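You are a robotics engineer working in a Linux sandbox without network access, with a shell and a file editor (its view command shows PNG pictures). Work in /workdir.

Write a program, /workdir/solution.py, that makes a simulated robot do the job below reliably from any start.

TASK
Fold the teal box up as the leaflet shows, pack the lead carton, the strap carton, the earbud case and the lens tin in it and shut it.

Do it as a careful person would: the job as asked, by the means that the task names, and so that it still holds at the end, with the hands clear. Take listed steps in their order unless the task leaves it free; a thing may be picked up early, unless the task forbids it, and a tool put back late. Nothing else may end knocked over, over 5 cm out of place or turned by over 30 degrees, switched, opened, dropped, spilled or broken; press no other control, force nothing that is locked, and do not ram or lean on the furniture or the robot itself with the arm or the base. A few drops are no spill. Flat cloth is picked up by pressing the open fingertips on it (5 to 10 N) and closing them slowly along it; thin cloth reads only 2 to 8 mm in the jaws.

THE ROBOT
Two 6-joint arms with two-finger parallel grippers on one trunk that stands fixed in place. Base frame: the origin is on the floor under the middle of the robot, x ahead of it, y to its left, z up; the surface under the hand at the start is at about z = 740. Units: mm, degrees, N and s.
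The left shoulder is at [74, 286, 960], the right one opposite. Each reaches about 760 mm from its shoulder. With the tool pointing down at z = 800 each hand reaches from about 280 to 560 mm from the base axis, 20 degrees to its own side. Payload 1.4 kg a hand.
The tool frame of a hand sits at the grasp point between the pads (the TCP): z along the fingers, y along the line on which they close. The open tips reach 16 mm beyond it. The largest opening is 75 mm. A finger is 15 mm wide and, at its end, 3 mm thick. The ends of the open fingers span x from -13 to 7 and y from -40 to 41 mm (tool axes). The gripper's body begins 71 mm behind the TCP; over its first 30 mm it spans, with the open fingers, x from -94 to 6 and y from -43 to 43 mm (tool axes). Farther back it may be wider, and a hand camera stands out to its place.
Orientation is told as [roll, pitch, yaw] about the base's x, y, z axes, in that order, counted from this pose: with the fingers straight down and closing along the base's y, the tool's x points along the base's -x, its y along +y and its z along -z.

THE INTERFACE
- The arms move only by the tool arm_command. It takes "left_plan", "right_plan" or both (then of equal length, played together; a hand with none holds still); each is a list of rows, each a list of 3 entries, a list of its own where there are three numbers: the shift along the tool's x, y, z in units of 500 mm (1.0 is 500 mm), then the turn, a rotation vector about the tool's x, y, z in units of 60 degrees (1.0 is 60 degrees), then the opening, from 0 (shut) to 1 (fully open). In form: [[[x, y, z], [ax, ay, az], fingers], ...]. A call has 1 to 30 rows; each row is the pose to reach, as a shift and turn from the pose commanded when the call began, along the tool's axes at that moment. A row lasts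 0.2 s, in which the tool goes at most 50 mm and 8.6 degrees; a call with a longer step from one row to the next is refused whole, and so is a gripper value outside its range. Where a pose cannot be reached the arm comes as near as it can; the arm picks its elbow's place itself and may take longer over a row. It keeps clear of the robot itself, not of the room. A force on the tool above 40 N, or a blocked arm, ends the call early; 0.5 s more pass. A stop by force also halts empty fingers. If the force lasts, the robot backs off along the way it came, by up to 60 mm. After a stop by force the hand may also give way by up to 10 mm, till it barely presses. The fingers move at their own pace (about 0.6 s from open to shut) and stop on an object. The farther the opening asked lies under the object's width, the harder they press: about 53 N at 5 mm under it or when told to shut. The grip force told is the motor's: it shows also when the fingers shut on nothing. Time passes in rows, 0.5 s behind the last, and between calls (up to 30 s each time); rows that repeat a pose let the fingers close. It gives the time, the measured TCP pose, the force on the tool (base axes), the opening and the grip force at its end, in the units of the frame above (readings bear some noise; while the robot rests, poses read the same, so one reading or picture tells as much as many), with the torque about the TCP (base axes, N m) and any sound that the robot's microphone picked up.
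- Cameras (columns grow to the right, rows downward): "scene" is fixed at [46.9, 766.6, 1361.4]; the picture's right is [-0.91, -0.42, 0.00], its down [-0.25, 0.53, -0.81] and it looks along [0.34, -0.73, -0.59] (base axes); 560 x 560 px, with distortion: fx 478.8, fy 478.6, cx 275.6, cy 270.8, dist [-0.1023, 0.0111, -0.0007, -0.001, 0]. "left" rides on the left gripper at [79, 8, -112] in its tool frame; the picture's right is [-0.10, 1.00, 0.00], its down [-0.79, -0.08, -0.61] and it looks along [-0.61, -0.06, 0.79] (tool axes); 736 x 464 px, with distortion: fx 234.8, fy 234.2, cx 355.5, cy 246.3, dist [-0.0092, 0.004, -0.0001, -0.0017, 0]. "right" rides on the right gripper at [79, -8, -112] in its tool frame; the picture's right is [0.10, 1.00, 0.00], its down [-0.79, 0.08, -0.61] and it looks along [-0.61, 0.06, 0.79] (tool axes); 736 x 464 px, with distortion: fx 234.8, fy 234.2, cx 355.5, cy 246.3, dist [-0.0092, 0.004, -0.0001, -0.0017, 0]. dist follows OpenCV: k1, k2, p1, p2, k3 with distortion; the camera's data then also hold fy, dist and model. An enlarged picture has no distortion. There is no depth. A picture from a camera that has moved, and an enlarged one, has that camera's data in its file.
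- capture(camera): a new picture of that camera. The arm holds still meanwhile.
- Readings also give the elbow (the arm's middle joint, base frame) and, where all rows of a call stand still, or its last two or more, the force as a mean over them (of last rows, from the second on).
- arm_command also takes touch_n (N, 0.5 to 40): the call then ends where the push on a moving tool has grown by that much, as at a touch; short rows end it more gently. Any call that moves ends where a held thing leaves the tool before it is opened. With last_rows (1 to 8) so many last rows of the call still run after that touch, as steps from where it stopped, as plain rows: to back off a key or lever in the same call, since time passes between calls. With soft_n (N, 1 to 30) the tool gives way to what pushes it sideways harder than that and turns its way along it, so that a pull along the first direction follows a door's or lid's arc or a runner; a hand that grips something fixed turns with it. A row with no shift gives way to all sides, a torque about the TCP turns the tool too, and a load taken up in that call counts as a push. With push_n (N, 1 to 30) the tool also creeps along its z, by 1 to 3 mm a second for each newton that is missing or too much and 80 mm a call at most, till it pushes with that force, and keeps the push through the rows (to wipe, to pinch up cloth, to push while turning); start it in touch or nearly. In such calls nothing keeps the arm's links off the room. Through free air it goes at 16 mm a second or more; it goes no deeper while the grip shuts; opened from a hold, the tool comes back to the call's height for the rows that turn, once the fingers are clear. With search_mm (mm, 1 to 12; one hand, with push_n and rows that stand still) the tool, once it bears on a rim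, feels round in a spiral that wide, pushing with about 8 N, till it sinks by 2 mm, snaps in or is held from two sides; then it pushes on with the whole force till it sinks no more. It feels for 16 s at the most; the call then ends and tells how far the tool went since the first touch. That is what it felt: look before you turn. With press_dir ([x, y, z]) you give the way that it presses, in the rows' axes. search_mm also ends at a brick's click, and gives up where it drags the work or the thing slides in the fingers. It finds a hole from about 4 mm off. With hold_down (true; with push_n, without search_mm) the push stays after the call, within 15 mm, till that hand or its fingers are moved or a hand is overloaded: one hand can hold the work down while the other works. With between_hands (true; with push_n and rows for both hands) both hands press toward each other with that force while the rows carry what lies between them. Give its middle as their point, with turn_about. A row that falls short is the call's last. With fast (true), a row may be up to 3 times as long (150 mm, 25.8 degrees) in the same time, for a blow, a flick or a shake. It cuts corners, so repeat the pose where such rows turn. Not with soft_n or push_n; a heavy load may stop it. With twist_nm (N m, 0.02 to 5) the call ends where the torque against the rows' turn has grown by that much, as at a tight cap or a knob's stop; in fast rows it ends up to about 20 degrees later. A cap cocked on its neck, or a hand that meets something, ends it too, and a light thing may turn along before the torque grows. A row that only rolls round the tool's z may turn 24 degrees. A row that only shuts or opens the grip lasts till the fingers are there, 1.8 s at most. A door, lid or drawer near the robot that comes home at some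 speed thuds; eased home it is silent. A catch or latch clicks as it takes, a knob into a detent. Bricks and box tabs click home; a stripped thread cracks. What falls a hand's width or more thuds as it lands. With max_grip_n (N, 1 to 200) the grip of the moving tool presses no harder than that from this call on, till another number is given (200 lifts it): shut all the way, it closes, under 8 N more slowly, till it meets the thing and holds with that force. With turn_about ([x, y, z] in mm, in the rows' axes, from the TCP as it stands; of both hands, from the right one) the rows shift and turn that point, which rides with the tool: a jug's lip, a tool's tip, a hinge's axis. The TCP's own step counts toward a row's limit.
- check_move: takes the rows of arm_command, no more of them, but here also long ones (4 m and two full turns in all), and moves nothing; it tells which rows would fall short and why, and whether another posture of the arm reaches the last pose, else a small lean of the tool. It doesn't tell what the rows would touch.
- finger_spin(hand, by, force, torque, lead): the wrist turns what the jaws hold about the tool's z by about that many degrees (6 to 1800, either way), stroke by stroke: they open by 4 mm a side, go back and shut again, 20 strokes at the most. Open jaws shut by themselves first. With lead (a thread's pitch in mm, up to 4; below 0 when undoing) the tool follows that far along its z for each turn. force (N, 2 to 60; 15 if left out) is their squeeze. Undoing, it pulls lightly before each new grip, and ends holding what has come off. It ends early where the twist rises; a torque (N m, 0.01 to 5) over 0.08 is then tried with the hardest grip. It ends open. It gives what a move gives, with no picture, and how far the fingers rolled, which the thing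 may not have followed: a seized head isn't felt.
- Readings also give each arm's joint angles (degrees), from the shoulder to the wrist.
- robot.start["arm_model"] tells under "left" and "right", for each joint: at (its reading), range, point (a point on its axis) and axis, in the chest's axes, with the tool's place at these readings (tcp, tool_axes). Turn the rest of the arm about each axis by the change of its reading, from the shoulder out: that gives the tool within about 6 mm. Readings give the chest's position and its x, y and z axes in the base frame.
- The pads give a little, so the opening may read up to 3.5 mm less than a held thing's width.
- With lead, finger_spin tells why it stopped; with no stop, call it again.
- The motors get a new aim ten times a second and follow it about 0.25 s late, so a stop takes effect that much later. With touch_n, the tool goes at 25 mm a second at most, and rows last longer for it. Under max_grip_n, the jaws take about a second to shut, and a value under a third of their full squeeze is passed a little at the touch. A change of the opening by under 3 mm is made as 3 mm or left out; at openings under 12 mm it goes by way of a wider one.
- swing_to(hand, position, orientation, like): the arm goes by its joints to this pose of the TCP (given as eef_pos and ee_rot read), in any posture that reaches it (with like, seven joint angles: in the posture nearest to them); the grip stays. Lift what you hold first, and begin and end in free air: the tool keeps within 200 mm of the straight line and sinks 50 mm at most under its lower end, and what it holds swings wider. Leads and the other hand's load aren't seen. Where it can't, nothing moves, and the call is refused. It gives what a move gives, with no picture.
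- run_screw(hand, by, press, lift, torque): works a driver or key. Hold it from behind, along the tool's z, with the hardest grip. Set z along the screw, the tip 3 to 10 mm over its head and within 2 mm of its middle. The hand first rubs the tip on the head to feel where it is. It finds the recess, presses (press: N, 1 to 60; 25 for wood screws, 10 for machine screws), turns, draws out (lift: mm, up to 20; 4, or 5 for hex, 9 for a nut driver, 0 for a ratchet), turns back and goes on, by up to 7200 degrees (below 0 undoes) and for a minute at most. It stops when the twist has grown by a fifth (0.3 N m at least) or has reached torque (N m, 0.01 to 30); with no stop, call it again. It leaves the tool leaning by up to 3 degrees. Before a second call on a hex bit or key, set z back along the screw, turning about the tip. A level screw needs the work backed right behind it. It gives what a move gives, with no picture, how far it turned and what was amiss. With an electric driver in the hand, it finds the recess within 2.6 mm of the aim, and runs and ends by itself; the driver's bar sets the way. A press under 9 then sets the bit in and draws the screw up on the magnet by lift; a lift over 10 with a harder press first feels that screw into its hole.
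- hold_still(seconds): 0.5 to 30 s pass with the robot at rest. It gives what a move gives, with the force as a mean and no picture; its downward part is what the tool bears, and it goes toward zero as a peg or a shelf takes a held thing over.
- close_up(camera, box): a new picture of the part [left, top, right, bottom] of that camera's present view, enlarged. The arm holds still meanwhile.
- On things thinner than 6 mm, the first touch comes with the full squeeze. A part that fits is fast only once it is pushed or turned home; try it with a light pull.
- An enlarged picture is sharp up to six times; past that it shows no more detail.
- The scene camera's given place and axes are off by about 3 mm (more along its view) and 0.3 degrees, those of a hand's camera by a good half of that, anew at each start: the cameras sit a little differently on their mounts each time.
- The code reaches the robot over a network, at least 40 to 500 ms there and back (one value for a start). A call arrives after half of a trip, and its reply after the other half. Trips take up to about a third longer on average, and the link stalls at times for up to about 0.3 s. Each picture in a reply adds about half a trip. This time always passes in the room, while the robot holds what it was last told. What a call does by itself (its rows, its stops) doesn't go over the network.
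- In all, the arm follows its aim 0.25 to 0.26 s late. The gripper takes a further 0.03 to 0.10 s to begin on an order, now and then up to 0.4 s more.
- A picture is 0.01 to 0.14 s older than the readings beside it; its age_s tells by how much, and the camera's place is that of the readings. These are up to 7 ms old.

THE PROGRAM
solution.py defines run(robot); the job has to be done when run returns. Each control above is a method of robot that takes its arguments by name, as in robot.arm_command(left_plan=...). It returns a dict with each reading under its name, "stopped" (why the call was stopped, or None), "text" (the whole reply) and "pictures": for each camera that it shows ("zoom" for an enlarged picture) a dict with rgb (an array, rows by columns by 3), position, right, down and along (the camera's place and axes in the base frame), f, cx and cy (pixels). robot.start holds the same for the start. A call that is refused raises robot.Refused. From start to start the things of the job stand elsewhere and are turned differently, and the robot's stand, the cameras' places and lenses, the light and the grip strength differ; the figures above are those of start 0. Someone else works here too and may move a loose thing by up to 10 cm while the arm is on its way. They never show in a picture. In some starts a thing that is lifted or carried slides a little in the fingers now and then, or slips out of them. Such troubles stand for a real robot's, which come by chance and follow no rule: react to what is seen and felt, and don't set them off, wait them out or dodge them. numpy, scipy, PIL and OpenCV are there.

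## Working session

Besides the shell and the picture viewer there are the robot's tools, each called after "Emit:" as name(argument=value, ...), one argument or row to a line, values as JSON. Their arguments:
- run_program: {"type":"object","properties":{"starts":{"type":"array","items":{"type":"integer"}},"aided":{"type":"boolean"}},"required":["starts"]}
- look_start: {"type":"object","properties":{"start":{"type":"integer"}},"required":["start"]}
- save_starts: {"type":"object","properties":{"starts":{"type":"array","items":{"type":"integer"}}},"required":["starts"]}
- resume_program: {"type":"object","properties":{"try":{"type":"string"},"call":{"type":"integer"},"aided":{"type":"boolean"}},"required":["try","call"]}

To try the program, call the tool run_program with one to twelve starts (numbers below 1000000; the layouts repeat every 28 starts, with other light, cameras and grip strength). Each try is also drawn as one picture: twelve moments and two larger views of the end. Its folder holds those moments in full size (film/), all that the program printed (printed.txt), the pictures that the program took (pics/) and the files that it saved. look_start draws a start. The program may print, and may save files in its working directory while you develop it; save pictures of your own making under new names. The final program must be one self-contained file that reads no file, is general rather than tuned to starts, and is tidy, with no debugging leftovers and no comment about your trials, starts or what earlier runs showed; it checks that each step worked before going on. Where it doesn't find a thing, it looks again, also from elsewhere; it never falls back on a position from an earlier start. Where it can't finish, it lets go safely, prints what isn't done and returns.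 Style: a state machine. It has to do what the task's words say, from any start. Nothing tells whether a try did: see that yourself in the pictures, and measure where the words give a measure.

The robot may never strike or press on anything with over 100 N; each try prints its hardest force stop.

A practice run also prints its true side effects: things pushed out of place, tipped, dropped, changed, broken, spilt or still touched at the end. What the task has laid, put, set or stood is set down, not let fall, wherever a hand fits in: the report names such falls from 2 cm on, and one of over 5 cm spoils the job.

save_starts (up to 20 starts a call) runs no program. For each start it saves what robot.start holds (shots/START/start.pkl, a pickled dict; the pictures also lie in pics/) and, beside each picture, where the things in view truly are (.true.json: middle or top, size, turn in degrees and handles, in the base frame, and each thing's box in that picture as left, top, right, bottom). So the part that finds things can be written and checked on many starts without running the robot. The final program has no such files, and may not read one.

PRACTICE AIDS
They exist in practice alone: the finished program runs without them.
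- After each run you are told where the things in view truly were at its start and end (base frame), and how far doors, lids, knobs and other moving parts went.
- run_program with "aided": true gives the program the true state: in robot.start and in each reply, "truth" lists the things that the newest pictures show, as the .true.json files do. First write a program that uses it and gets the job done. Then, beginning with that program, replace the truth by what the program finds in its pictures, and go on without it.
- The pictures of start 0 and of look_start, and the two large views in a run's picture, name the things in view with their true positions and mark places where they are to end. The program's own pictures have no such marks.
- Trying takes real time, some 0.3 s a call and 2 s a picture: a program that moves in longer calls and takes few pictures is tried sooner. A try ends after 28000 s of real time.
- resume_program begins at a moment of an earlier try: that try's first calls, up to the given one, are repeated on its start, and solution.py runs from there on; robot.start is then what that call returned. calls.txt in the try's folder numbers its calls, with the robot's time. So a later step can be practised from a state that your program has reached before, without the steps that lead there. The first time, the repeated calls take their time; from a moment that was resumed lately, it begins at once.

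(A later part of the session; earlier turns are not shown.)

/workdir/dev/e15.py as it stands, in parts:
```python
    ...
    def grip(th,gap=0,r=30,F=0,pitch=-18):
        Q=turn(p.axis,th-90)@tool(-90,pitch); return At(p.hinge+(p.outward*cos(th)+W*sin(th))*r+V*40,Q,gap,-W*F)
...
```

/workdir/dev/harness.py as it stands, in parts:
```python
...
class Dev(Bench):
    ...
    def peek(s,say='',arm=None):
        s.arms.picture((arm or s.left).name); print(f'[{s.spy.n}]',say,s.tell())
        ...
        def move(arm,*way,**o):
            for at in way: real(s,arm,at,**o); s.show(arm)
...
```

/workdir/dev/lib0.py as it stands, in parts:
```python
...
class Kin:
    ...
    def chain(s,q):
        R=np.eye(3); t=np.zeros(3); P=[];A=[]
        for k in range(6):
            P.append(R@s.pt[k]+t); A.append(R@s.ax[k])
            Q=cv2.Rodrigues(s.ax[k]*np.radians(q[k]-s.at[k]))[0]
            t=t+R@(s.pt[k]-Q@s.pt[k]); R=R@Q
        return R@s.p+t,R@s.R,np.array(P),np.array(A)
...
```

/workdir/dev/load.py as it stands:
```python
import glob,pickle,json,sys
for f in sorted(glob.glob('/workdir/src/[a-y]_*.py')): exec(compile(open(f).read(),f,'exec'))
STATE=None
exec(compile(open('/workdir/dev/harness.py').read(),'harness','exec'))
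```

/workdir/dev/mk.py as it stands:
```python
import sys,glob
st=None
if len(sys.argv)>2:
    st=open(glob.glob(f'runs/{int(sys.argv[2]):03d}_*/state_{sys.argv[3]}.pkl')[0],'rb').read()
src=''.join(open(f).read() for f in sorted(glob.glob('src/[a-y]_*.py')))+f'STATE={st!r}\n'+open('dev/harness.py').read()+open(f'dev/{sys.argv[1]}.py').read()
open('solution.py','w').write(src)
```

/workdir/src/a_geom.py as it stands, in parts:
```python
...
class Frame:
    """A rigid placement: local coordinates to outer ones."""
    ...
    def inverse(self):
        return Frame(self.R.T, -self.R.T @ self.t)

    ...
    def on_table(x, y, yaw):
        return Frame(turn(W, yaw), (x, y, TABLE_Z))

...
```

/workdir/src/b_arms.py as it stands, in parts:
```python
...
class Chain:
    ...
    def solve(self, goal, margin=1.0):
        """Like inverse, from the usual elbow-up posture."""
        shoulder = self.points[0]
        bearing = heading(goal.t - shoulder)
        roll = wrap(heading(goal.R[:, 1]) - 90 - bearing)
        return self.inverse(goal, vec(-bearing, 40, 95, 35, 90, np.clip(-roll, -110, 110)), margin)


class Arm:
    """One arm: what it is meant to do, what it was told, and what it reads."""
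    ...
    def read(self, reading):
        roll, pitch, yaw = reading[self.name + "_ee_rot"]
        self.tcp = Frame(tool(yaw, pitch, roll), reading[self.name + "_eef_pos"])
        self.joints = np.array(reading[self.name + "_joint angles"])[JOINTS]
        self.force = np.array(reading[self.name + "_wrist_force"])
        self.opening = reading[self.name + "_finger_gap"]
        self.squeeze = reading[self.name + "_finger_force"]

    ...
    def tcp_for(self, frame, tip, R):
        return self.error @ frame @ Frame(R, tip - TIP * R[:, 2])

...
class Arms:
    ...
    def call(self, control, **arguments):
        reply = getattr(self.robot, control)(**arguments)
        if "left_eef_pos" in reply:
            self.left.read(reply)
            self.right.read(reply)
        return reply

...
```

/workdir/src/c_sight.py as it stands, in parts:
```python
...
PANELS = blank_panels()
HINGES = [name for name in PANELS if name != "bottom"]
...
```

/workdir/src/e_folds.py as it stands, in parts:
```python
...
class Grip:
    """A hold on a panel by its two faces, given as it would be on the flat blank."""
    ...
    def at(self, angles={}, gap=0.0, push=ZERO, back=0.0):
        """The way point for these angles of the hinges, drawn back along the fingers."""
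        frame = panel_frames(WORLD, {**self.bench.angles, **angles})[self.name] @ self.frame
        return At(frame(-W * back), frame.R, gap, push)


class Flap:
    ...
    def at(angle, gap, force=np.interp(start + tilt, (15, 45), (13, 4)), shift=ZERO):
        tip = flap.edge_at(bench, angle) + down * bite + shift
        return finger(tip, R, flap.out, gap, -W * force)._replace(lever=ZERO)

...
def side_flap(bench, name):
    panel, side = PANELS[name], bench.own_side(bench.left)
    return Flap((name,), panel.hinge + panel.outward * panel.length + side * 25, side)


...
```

```bash
cd /workdir; cat > dev/e20.py <<'E'
def run(robot):
    G=Dev(robot); L=G.left; n='left side'
    flap=side_flap(G,n); grip=Grip(G,n,flap.edge-flap.out*22,flap.out,flap.camera_side,0)
    def cyc(a0,top,back,wait=()):
        G.move(L,*[grip.at({n:a0})]*3)
        G.move(L,*[grip.at({n:a},push=-W*4) for a in ((a0+top)/2,top,top)],spin=6)
        for t in wait: G.arms.call('hold_still',seconds=t)
        G.peek(f'top {top} {wait} {L.force}')
        G.move(L,*[grip.at({n:a},push=-W*1) for a in ((top+back)/2,back,back)],spin=6)
        G.move(L,*[grip.at({n:back},g) for g in (12,12,20,30,40)]); G.peek(f'open at {back}')
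    cyc(65,100,70,[30]*6)
    cyc(70,120,75); cyc(75,120,78,[5]); cyc(78,120,80,[10]); cyc(80,120,82,[30]); cyc(82,120,84,[30]*4)
    for _ in range(2): G.arms.call('hold_still',seconds=30)
    G.peek('free 60 s')
E
python3 dev/mk.py e20 48 70
```

```text
(no output)
```

Emit:
resume_program(
  try="048_start26",
  call=70,
  aided=true,
)

```text
start 26: the program ran to its end; ended at 637 s after 52 calls; force stops 0; side effects: none; picture: runs/049_start26/film.png
truly, at the start (base frame, mm): teal box middle [451.0, 101.0, 741.0], turned 1.0 degrees; lead carton middle [348.0, -240.0, 750.0], turned 31.0 degrees; teal box inside top [451.0, 102.0, 743.0], turned 1.0 degrees; strap carton middle [307.0, -84.0, 748.0], turned 18.0 degrees; earbud case middle [502.0, -375.0, 750.0], turned 60.0 degrees; lens tin middle [497.0, -198.0, 749.0], turned 52.0 degrees; teal box left front ear middle [331.0, -5.0, 741.0], turned to -0.0 degrees (shut 90.0, open 0.0); teal box left side middle [328.0, 98.0, 741.0], turned to 0.0 degrees (shut 90.0, open 0.0); teal box front wall middle [454.0, -3.0, 741.0], turned to -0.0 degrees (shut 90.0, open 0.0); teal box left back ear middle [326.0, 200.0, 741.0], turned to 0.0 degrees (shut 90.0, open 0.0); teal box wall top middle [455.0, -32.0, 741.0], turned to -0.0 degrees (shut 90.0, open 0.0); teal box inner wall middle [455.0, -62.0, 741.0], turned to -0.0 degrees (shut 90.0, open 0.0); teal box back wall middle [449.0, 204.0, 741.0], turned to -0.0 degrees (shut 90.0, open 0.0); yellow lead middle [337.0, -535.0, 742.0]; small yellow plug middle [457.0, -511.0, 744.0], turned -90.0 degrees; teal box left lid wing middle [334.0, 302.0, 741.0], turned to 0.0 degrees (shut 90.0, open 0.0)
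truly, at the end (base frame, mm): teal box middle [413.0, 116.0, 741.0], turned 2.0 degrees; lead carton middle [348.0, -240.0, 750.0], turned 31.0 degrees; teal box inside top [413.0, 118.0, 743.0], turned 2.0 degrees; strap carton middle [283.0, -89.0, 748.0], turned 20.0 degrees; earbud case middle [502.0, -375.0, 750.0], turned 60.0 degrees; lens tin middle [497.0, -198.0, 749.0], turned 52.0 degrees; teal box left side middle [307.0, 113.0, 766.0], turned to 69.3 degrees (shut 90.0, open 0.0); teal box left back ear middle [304.0, 215.0, 766.0], turned to 0.1 degrees (shut 90.0, open 0.0); teal box left front ear middle [310.0, 10.0, 766.0], turned to 0.0 degrees (shut 90.0, open 0.0); teal box back wall middle [410.0, 219.0, 741.0], turned to -0.0 degrees (shut 90.0, open 0.0); teal box front wall middle [416.0, 13.0, 742.0], turned to 0.2 degrees (shut 90.0, open 0.0); teal box left lid wing middle [295.0, 317.0, 742.0], turned to 0.0 degrees (shut 90.0, open 0.0); teal box wall top middle [417.0, -17.0, 742.0], turned to 0.0 degrees (shut 90.0, open 0.0); teal box lid middle [407.0, 317.0, 741.0], turned to 0.0 degrees (shut 90.0, open 0.0); teal box inner wall middle [417.0, -47.0, 742.0], turned to -0.0 degrees (shut 90.0, open 0.0); teal box right side middle [536.0, 119.0, 742.0], turned to 0.2 degrees (shut 90.0, open 0.0)
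truly, parts that move: teal box left front ear turns from 90 (shut) to 0 (open) degrees: -0 at the start, -0 to -0 on the way, 0 at the end; teal box left side turns from 90 (shut) to 0 (open) degrees: 0 at the start, 0 to 117.5 on the way, 69.3 at the end; teal box front wall turns from 90 (shut) to 0 (open) degrees: -0 at the start, -0 to 0.4 on the way, 0.2 at the end; teal box left back ear turns from 90 (shut) to 0 (open) degrees: 0 at the start, 0 to 0.2 on the way, 0.1 at the end; teal box wall top turns from 90 (shut) to 0 (open) degrees: -0 at the start, -0 to 0.1 on the way, 0 at the end; teal box inner wall turns from 90 (shut) to 0 (open) degrees: -0 at the start, -0 to 0.1 on the way, -0 at the end; teal box back wall turns from 90 (shut) to 0 (open) degrees: -0 at the start, -0.1 to 0.4 on the way, -0 at the end; teal box left lid wing turns from 90 (shut) to 0 (open) degrees: 0 at the start, 0 to 0.1 on the way, 0 at the end
[79] top 100 [30, 30, 30, 30, 30, 30] [0.5 0.  9.1] LS=98 [420 106 741] 1.0 
[82] open at 70 LS=57 [416 107 742] 1.0 
[85] top 120 () [ 0.3 -1.1 11.1] LS=116 [422 105 742] 1.0 
[88] open at 75 LS=62 [414 110 742] 2.0 
[92] top 120 [5] [ 0.6 -0.3 10.6] LS=116 [419 108 741] 1.0 
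[95] open at 78 LS=68 [410 112 742] 1.0 
[99] top 120 [10] [ 1.3 -1.  10. ] LS=116 [421 108 741] 1.0 
[102] open at 80 LS=68 [412 113 742] 1.0 
[106] top 120 [30] [ 1.3 -0.2 10.6] LS=117 [419 113 741] 1.0 
[109] open at 82 LS=69 [413 115 742] 1.0 
[116] top 120 [30, 30, 30, 30] [ 0.7 -1.9 10.8] LS=118 [417 113 741] 1.0 
[119] open at 84 LS=69 [413 116 741] 2.0 
[122] free 60 s LS=69 [413 116 741] 2.0
```

```bash
cd /workdir; cat > dev/t8.py <<'E'
exec(open('dev/load.py').read())
st=pickle.load(open('shots/26/start.pkl','rb'))
L,R=Arm('left',st),Arm('right',st)
class B: angles=dict.fromkeys(HINGES,0.)
def rng(arm,name,cx,cy,v,lam,side):
    p=PANELS[name]; g=Grip(B,name,p.hinge+p.outward*27+V*v,p.outward,side,lam); box=Frame.on_table(cx,cy,0)
    at=g.at({name:90}); q0,m=arm.chain.solve(arm.tcp_for(box,at.tip,at.R),3)
    if m>1: return '   -   '
    out=[]
    for seq in (range(90,25,-5),range(90,171,5)):
        q=q0; last=90
        for a in seq:
            at=g.at({name:a}); q,m=arm.chain.inverse(arm.tcp_for(box,at.tip,at.R),q,3)
            if m>1: break
            last=a
        out.append(last)
    return '%3d-%3d'%tuple(out)
for name in ('left side','right side'):
  for arm,side in((L,V),(R,-V)):
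    print(name,arm.name)
    for cx in (370,400,445):
        for y in ((0,70,140) if arm is L else (0,50,100)):
            print(cx,y,*[rng(arm,name,cx,y,0,lam,side) for lam in (0,15,30,40,50)],sep='  ')
E
python3 dev/t8.py
```

```text
left side left
370  0   30-120   30-135   30-145   40-150   50-160
370  70   30-130   30-135   40-145   55-150   65-155
370  140   30-135   30-140   65-145   70-145   75-150
400  0   30-115   30-130   30-140   40-145   50-155
400  70   30-125   30-130   40-140   50-145   55-150
400  140   30-130   35-135   60-140   65-140   65-145
445  0   30-110   30-120   30-130   35-140   45-145
445  70   30-115   30-125   40-130   45-135   50-140
445  140   30-120   35-125   45-130   50-135   50-135
left side right
370  0   30-120   30-135   30-145   40-150   50-160
370  50   30-115   30-130   30-145   30-150   45-165
370  100   30-105   30-120   30-140   30-150   35-170
400  0   30-115   30-130   30-140   40-145   50-155
400  50   30-110   30-125   30-135   30-145   40-160
400  100   30-100   30-115   30-130   30-145   35-160
445  0   30-110   30-120   30-130   35-135   45-145
445  50   30-100   30-115   30-125   30-135   40-150
445  100   30- 90   30-105   30-120   30-135   30-145
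right side left
370  0   90- 90   80-165   75-160   70-155   60-150
370  70   85-165   75-160   70-150   65-150   60-145
370  140   75-160   70-150   70-145   65-145   65-145
400  0     -      90-170   80-160   75-155   70-155
400  70   90-170   80-160   75-155   70-150   70-150
400  140   80-160   80-155   75-150   70-150   70-150
445  0     -        -      90-165   85-160   80-160
445  70     -      90-165   85-160   80-155   80-155
445  140   90-165   85-160   80-155   80-155   80-155
right side right
370  0   90- 90   80-165   75-160   70-155   60-150
370  50     -      90-170   80-165   70-160   65-155
370  100     -        -      85-170   80-165   70-160
400  0     -      90-170   80-160   75-155   70-155
400  50     -        -      85-165   80-160   70-160
400  100     -        -      90-170   85-170   75-165
445  0     -        -      90-165   85-160   80-160
445  50     -        -        -      90-165   85-165
445  100     -        -        -        -      90-170
```

```bash
cd /workdir; ls; ls src dev; wc -l src/* dev/*.py; ls runs | tail -5
```

```text
dev
pics
runs
shots
solution.py
src
start0
tmp
dev:
e1.py
e10.py
e11.py
e12.py
e13.py
e14.py
e15.py
e16.py
e17.py
e18.py
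e19.py
e2.py
e20.py
e3.py
e4.py
e5.py
e6.py
e7.py
e8.py
e9.py
fit0.py
harness.py
lib0.py
lib1.py
load.py
mk.py
model0.py
p1.py
p2.py
p3.py
p4.py
rect.py
sheet.py
sum.py
t1.py
t2.py
t3.py
t4.py
t5.py
t6.py
t7.py
t8.py
top.py

src:
a_geom.py
b_arms.py
c_sight.py
d_bench.py
e_folds.py
   99 src/a_geom.py
  210 src/b_arms.py
  260 src/c_sight.py
  136 src/d_bench.py
  147 src/e_folds.py
   15 dev/e1.py
   13 dev/e10.py
   17 dev/e11.py
   27 dev/e12.py
   51 dev/e13.py
   21 dev/e14.py
   23 dev/e15.py
   26 dev/e16.py
   18 dev/e17.py
   23 dev/e18.py
   28 dev/e19.py
   10 dev/e2.py
   14 dev/e20.py
   18 dev/e3.py
   12 dev/e4.py
   17 dev/e5.py
   15 dev/e6.py
   15 dev/e7.py
   22 dev/e8.py
   22 dev/e9.py
   50 dev/fit0.py
   88 dev/harness.py
  104 dev/lib0.py
   69 dev/lib1.py
    4 dev/load.py
    6 dev/mk.py
    2 dev/model0.py
   23 dev/p1.py
   22 dev/p2.py
   22 dev/p3.py
   20 dev/p4.py
   16 dev/rect.py
   16 dev/sheet.py
   17 dev/sum.py
   17 dev/t1.py
   19 dev/t2.py
   11 dev/t3.py
   15 dev/t4.py
   23 dev/t5.py
   13 dev/t6.py
   24 dev/t7.py
   23 dev/t8.py
   15 dev/top.py
 1878 total
045_start26
046_start26
047_start26
048_start26
049_start26
```

```bash
cd /workdir; cat src/a_geom.py src/b_arms.py
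```

```text
from collections import namedtuple
from itertools import product

import cv2
import numpy as np
from scipy.ndimage import map_coordinates
from scipy.spatial.transform import Rotation

TABLE_Z = 740.0
U, V, W = np.eye(3)
ZERO = np.zeros(3)
TOOL_DOWN = np.diag([-1.0, 1.0, -1.0])
HANDS = ("left", "right")


class Trouble(Exception):
    """A step cannot be done or did not work."""


# ---------------------------------------------------------------- geometry

def vec(*values):
    return np.array(values, float)


def unit(a):
    return a / np.linalg.norm(a)


def sin(deg):
    return np.sin(np.radians(deg))


def cos(deg):
    return np.cos(np.radians(deg))


def wrap(deg, period=360.0):
    return (deg + period / 2) % period - period / 2


def from_rotvec(deg):
    return cv2.Rodrigues(np.radians(np.asarray(deg, float)))[0]


def to_rotvec(R):
    return np.degrees(Rotation.from_matrix(R).as_rotvec())


def turn(axis, deg):
    return from_rotvec(unit(np.asarray(axis, float)) * deg)


def heading(direction):
    return np.degrees(np.arctan2(direction[1], direction[0]))


def tool(yaw, pitch=0.0, roll=0.0):
    """Tool axes for the angles in which the robot reads its orientation."""
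    return turn(W, yaw) @ turn(V, pitch) @ turn(U, roll) @ TOOL_DOWN


class Frame:
    """A rigid placement: local coordinates to outer ones."""

    def __init__(self, R=np.eye(3), t=ZERO):
        self.R, self.t = np.array(R, float), np.array(t, float)

    def __call__(self, points):
        return np.asarray(points, float) @ self.R.T + self.t

    def __matmul__(self, other):
        return Frame(self.R @ other.R, self(other.t))

    def inverse(self):
        return Frame(self.R.T, -self.R.T @ self.t)

    @staticmethod
    def about(point, R):
        return Frame(R, point - R @ point)

    @staticmethod
    def on_table(x, y, yaw):
        return Frame(turn(W, yaw), (x, y, TABLE_Z))

    @property
    def yaw(self):
        return heading(self.R[:, 0])


def apart(a, b):
    """Distance and angle between two frames."""
    return np.linalg.norm(b.t - a.t), np.linalg.norm(to_rotvec(b.R @ a.R.T))


def between(a, b, share):
    return Frame(from_rotvec(share * to_rotvec(b.R @ a.R.T)) @ a.R, a.t + share * (b.t - a.t))


# -------------------------------------------------------------------- arms

JOINTS = [0, 1, 3, 4, 5, 6]                       # the readings that belong to moving joints
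JOINT_PLAY = vec(0.27, 1.05, 0.8, 0.78, 0.78, 0.75)  # degrees by which friction holds a joint back
JOINT_SAG = vec(0.0, 0.1, 0.17, 0.05, 0.1, 0.0)
JOINT_STIFFNESS = vec(80, 80, 80, 11, 11, 11)     # N m / rad
TIP = 16.0                                        # fingertips beyond the TCP
OPEN = 75.0

# A way point: the middle between the fingertips, the tool axes, the opening, the force that the
# hand is to exert and its point of attack seen from that middle. None keeps the last value.
At = namedtuple("At", "tip R gap push lever", defaults=(None, None, None, None, ZERO))


class Chain:
    """Kinematics of one arm, from the model that the robot tells."""

    def __init__(self, model, chest):
        self.zero = np.array(model["at"])[JOINTS]
        self.low, self.high = np.array(model["range"], float)[JOINTS].T
        self.points = chest(np.array(model["point"])[JOINTS])
        self.axes = np.array([unit(chest.R @ a) for a in np.array(model["axis"])[JOINTS]])
        axes = Rotation.from_matrix(np.array(model["tool_axes"]).T).as_matrix()
        self.tcp = chest @ Frame(axes, model["tcp"])

    def forward(self, q):
        """The TCP's frame, and each joint's point and axis."""
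        R, t, points, axes = np.eye(3), ZERO, [], []
        for point, axis, angle in zip(self.points, self.axes, q - self.zero):
            points.append(R @ point + t)
            axes.append(R @ axis)
            Q = from_rotvec(axis * angle)
            R, t = R @ Q, t + R @ (point - Q @ point)
        return Frame(R, t) @ self.tcp, np.array(points), np.array(axes)

    def inverse(self, goal, q, margin=1.0):
        """Joint angles near q for a TCP frame, and how far they miss it."""
        for _ in range(30):
            tcp, points, axes = self.forward(q)
            miss = np.r_[goal.t - tcp.t, np.radians(to_rotvec(goal.R @ tcp.R.T)) * 200]
            if np.linalg.norm(miss) < 0.1:
                break
            J = np.vstack([np.cross(axes, tcp.t - points).T, axes.T * 200])
            step = np.degrees(np.linalg.solve(J.T @ J + 25 * np.eye(6), J.T @ miss))
            q = np.clip(q + step * min(1, 20 / np.abs(step).max()), self.low + margin, self.high - margin)
        return q, np.linalg.norm(miss)

    def solve(self, goal, margin=1.0):
        """Like inverse, from the usual elbow-up posture."""
        shoulder = self.points[0]
        bearing = heading(goal.t - shoulder)
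        roll = wrap(heading(goal.R[:, 1]) - 90 - bearing)
        return self.inverse(goal, vec(-bearing, 40, 95, 35, 90, np.clip(-roll, -110, 110)), margin)


class Arm:
    """One arm: what it is meant to do, what it was told, and what it reads."""

    def __init__(self, name, reading):
        self.name = name
        chest = Frame(np.array(reading["chest axes"]).T, reading["chest position"])
        self.chain = Chain(reading["arm_model"][name], chest)
        self.error = Frame()        # base frame to this arm's own idea of it
        self.gap = OPEN
        self.read(reading)
        self.start_over()

    def read(self, reading):
        roll, pitch, yaw = reading[self.name + "_ee_rot"]
        self.tcp = Frame(tool(yaw, pitch, roll), reading[self.name + "_eef_pos"])
        self.joints = np.array(reading[self.name + "_joint angles"])[JOINTS]
        self.force = np.array(reading[self.name + "_wrist_force"])
        self.opening = reading[self.name + "_finger_gap"]
        self.squeeze = reading[self.name + "_finger_force"]

    def start_over(self):
        self.told, self.aim = self.tcp, self.joints
        self.sense, self.trim, self.load = np.zeros(6), np.zeros(6), np.zeros(6)

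    def tip_in(self, frame, tcp=None):
        """The frame of the fingertips' middle, as measured, in the given frame."""
        return (self.error @ frame).inverse() @ (tcp or self.tcp) @ Frame(t=W * TIP)

    def aim_in(self, frame):
        return self.tip_in(frame, self.chain.forward(self.aim)[0])

    def tcp_for(self, frame, tip, R):
        return self.error @ frame @ Frame(R, tip - TIP * R[:, 2])

    def row(self, q, load, gap):
        """The pose to tell so that the soft, sticky joints come to q and exert the load."""
        self.sense = np.clip(self.sense + (q - self.aim) / 0.12, -1, 1)
        self.aim, self.load, self.gap = q, load, gap
        tcp, points, axes = self.chain.forward(q)
        torque = np.cross(axes, (tcp(W * TIP) - points) / 1000) @ load[:3] + axes @ load[3:]
        told = q + JOINT_PLAY * self.sense - JOINT_SAG + self.trim + np.degrees(torque / JOINT_STIFFNESS)
        return self.chain.forward(np.clip(told, self.chain.low + 0.5, self.chain.high - 0.5))[0], gap

    def stations(self, frame, way):
        """Fingertip frame, load and opening: now and at each way point."""
        result = [(self.aim_in(frame), self.load, self.gap)]
        for at in way:
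            now, load, gap = result[-1]
            if at.push is not None:
                load = np.r_[frame.R @ at.push, frame.R @ np.cross(at.lever, at.push) / 1000]
            result.append((Frame(now.R if at.R is None else at.R, now.t if at.tip is None else at.tip),
                           load, gap if at.gap is None else at.gap))
        return result

    def along(self, frame, stations, counts):
        """Joint angles, loads and openings for straight lines between the stations."""
        q, steps = self.aim, []
        for (now, load, gap), (goal, new_load, new_gap), count in zip(stations, stations[1:], counts):
            for s in np.arange(1, count + 1) / count:
                tip = between(now, goal, s)
                q, miss = self.chain.inverse(self.tcp_for(frame, tip.t, tip.R), q)
                if miss > 6:
                    raise Trouble(f"the {self.name} hand cannot reach {frame(tip.t).round()}")
                steps.append((q, load + s * (new_load - load), gap + s * (new_gap - gap) if new_gap else 0.0))
        return steps

    def reaches(self, frame, way):
        """Whether all way points are in reach with some joint travel to spare."""
        return all(self.chain.solve(self.tcp_for(frame, at.tip, at.R), 5.0)[1] < 1 for at in way)

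    def across(self, frame, at):
        """The same for a swing by the joints, through free air."""
        goal = self.tcp_for(frame, at.tip, at.R)
        q, miss = self.chain.solve(goal)
        if miss > 6:
            raise Trouble(f"the {self.name} hand cannot reach {goal.t.round()} {q.round()}")
        count = int(np.ceil(max(np.abs(q - self.aim) / vec(4, 4, 4, 6, 6, 7)) + 1e-6))
        gap = self.gap if at.gap is None else at.gap
        return [(self.aim + s * (q - self.aim), np.zeros(6), gap) for s in np.arange(1, count + 1) / count]


class Arms:
    """Sends the motions of both arms and takes their pictures."""

    def __init__(self, robot):
        self.robot = robot
        self.left, self.right = (Arm(name, robot.start) for name in HANDS)

    def call(self, control, **arguments):
        reply = getattr(self.robot, control)(**arguments)
        if "left_eef_pos" in reply:
            self.left.read(reply)
            self.right.read(reply)
        return reply

    def move(self, frame, ways, speed=20.0, spin=6.0, **options):
        """Lead the arms of the dict through their way points, in step; speeds are per row."""
        stations = {arm: arm.stations(frame, way) for arm, way in ways.items()}
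        counts = np.ones(max(map(len, ways.values())), int)
        for own in stations.values():
            for k, ((now, load, _), (goal, new_load, _)) in enumerate(zip(own, own[1:])):
                shift, swing = apart(now, goal)
                rows = max(shift / speed, swing / spin, np.linalg.norm((new_load - load)[:3]) / 5)
                counts[k] = max(counts[k], np.ceil(rows - 1e-3))
        self.play({arm: arm.along(frame, own, counts) for arm, own in stations.items()}, **options)

    def swing(self, frame, goals):
        self.play({arm: arm.across(frame, at) for arm, at in goals.items()})

    def settle(self, arm):
        """Take out what the joints' friction has left of a move."""
        miss = arm.aim - arm.joints
        off = np.abs(miss) > vec(0.12, 0.12, 0.15, 0.35, 0.35, 0.6)
        if off.any():
            onward = off & (miss * arm.sense > 0.9 * np.abs(miss))
            arm.trim = np.where(onward, miss, 0.0)
            arm.sense = np.where(off, np.sign(miss), arm.sense)
            self.play({arm: [(arm.aim, arm.load, arm.gap)] * 2})
            arm.trim = np.zeros(6)

    def play(self, steps, **options):
        rows = self.short_rows({arm: [arm.row(*step) for step in own] for arm, own in steps.items()})
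        for first in range(0, len(rows), 30):
            part, plans = rows[first:first + 30], {}
            for arm in steps:
                back = arm.told.inverse()
                plans[arm.name + "_plan"] = [[(back(pose.t) / 500).tolist(), (to_rotvec(back.R @ pose.R) / 60).tolist(),
                                              float(np.clip(gap / OPEN, 0, 1))]
                                             for pose, gap in (row[arm] for row in part)]
                arm.told = part[-1][arm][0]
            reply = self.call("arm_command", **plans, **options)
            if reply["stopped"] or "out of reach" in reply["text"]:
                for arm in steps:
                    arm.start_over()
                why = [line for line in reply["text"].splitlines() if "out of reach" in line]
                raise Trouble(f"a move ended early: {reply['stopped'] or why[0]}")

    @staticmethod
    def short_rows(poses):
        """Rows for all arms together, none longer than the robot takes them."""
        last, rows = {arm: arm.told for arm in poses}, []
        for k in range(max(map(len, poses.values()))):
            goal = {arm: own[min(k, len(own) - 1)] for arm, own in poses.items()}
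            count = int(np.max([vec(*apart(last[arm], goal[arm][0])) / (48, 8.4) for arm in poses])) + 1
            rows += [{arm: (between(last[arm], pose, s), gap) for arm, (pose, gap) in goal.items()}
                     for s in np.arange(1, count + 1) / count]
            last = {arm: pose for arm, (pose, _) in goal.items()}
        return rows

    def picture(self, camera, box=None):
        if box is None:
            return Picture(self.call("capture", camera=camera)["pictures"][camera])
        return Picture(self.call("close_up", camera=camera, box=[float(b) for b in box])["pictures"]["zoom"])
```

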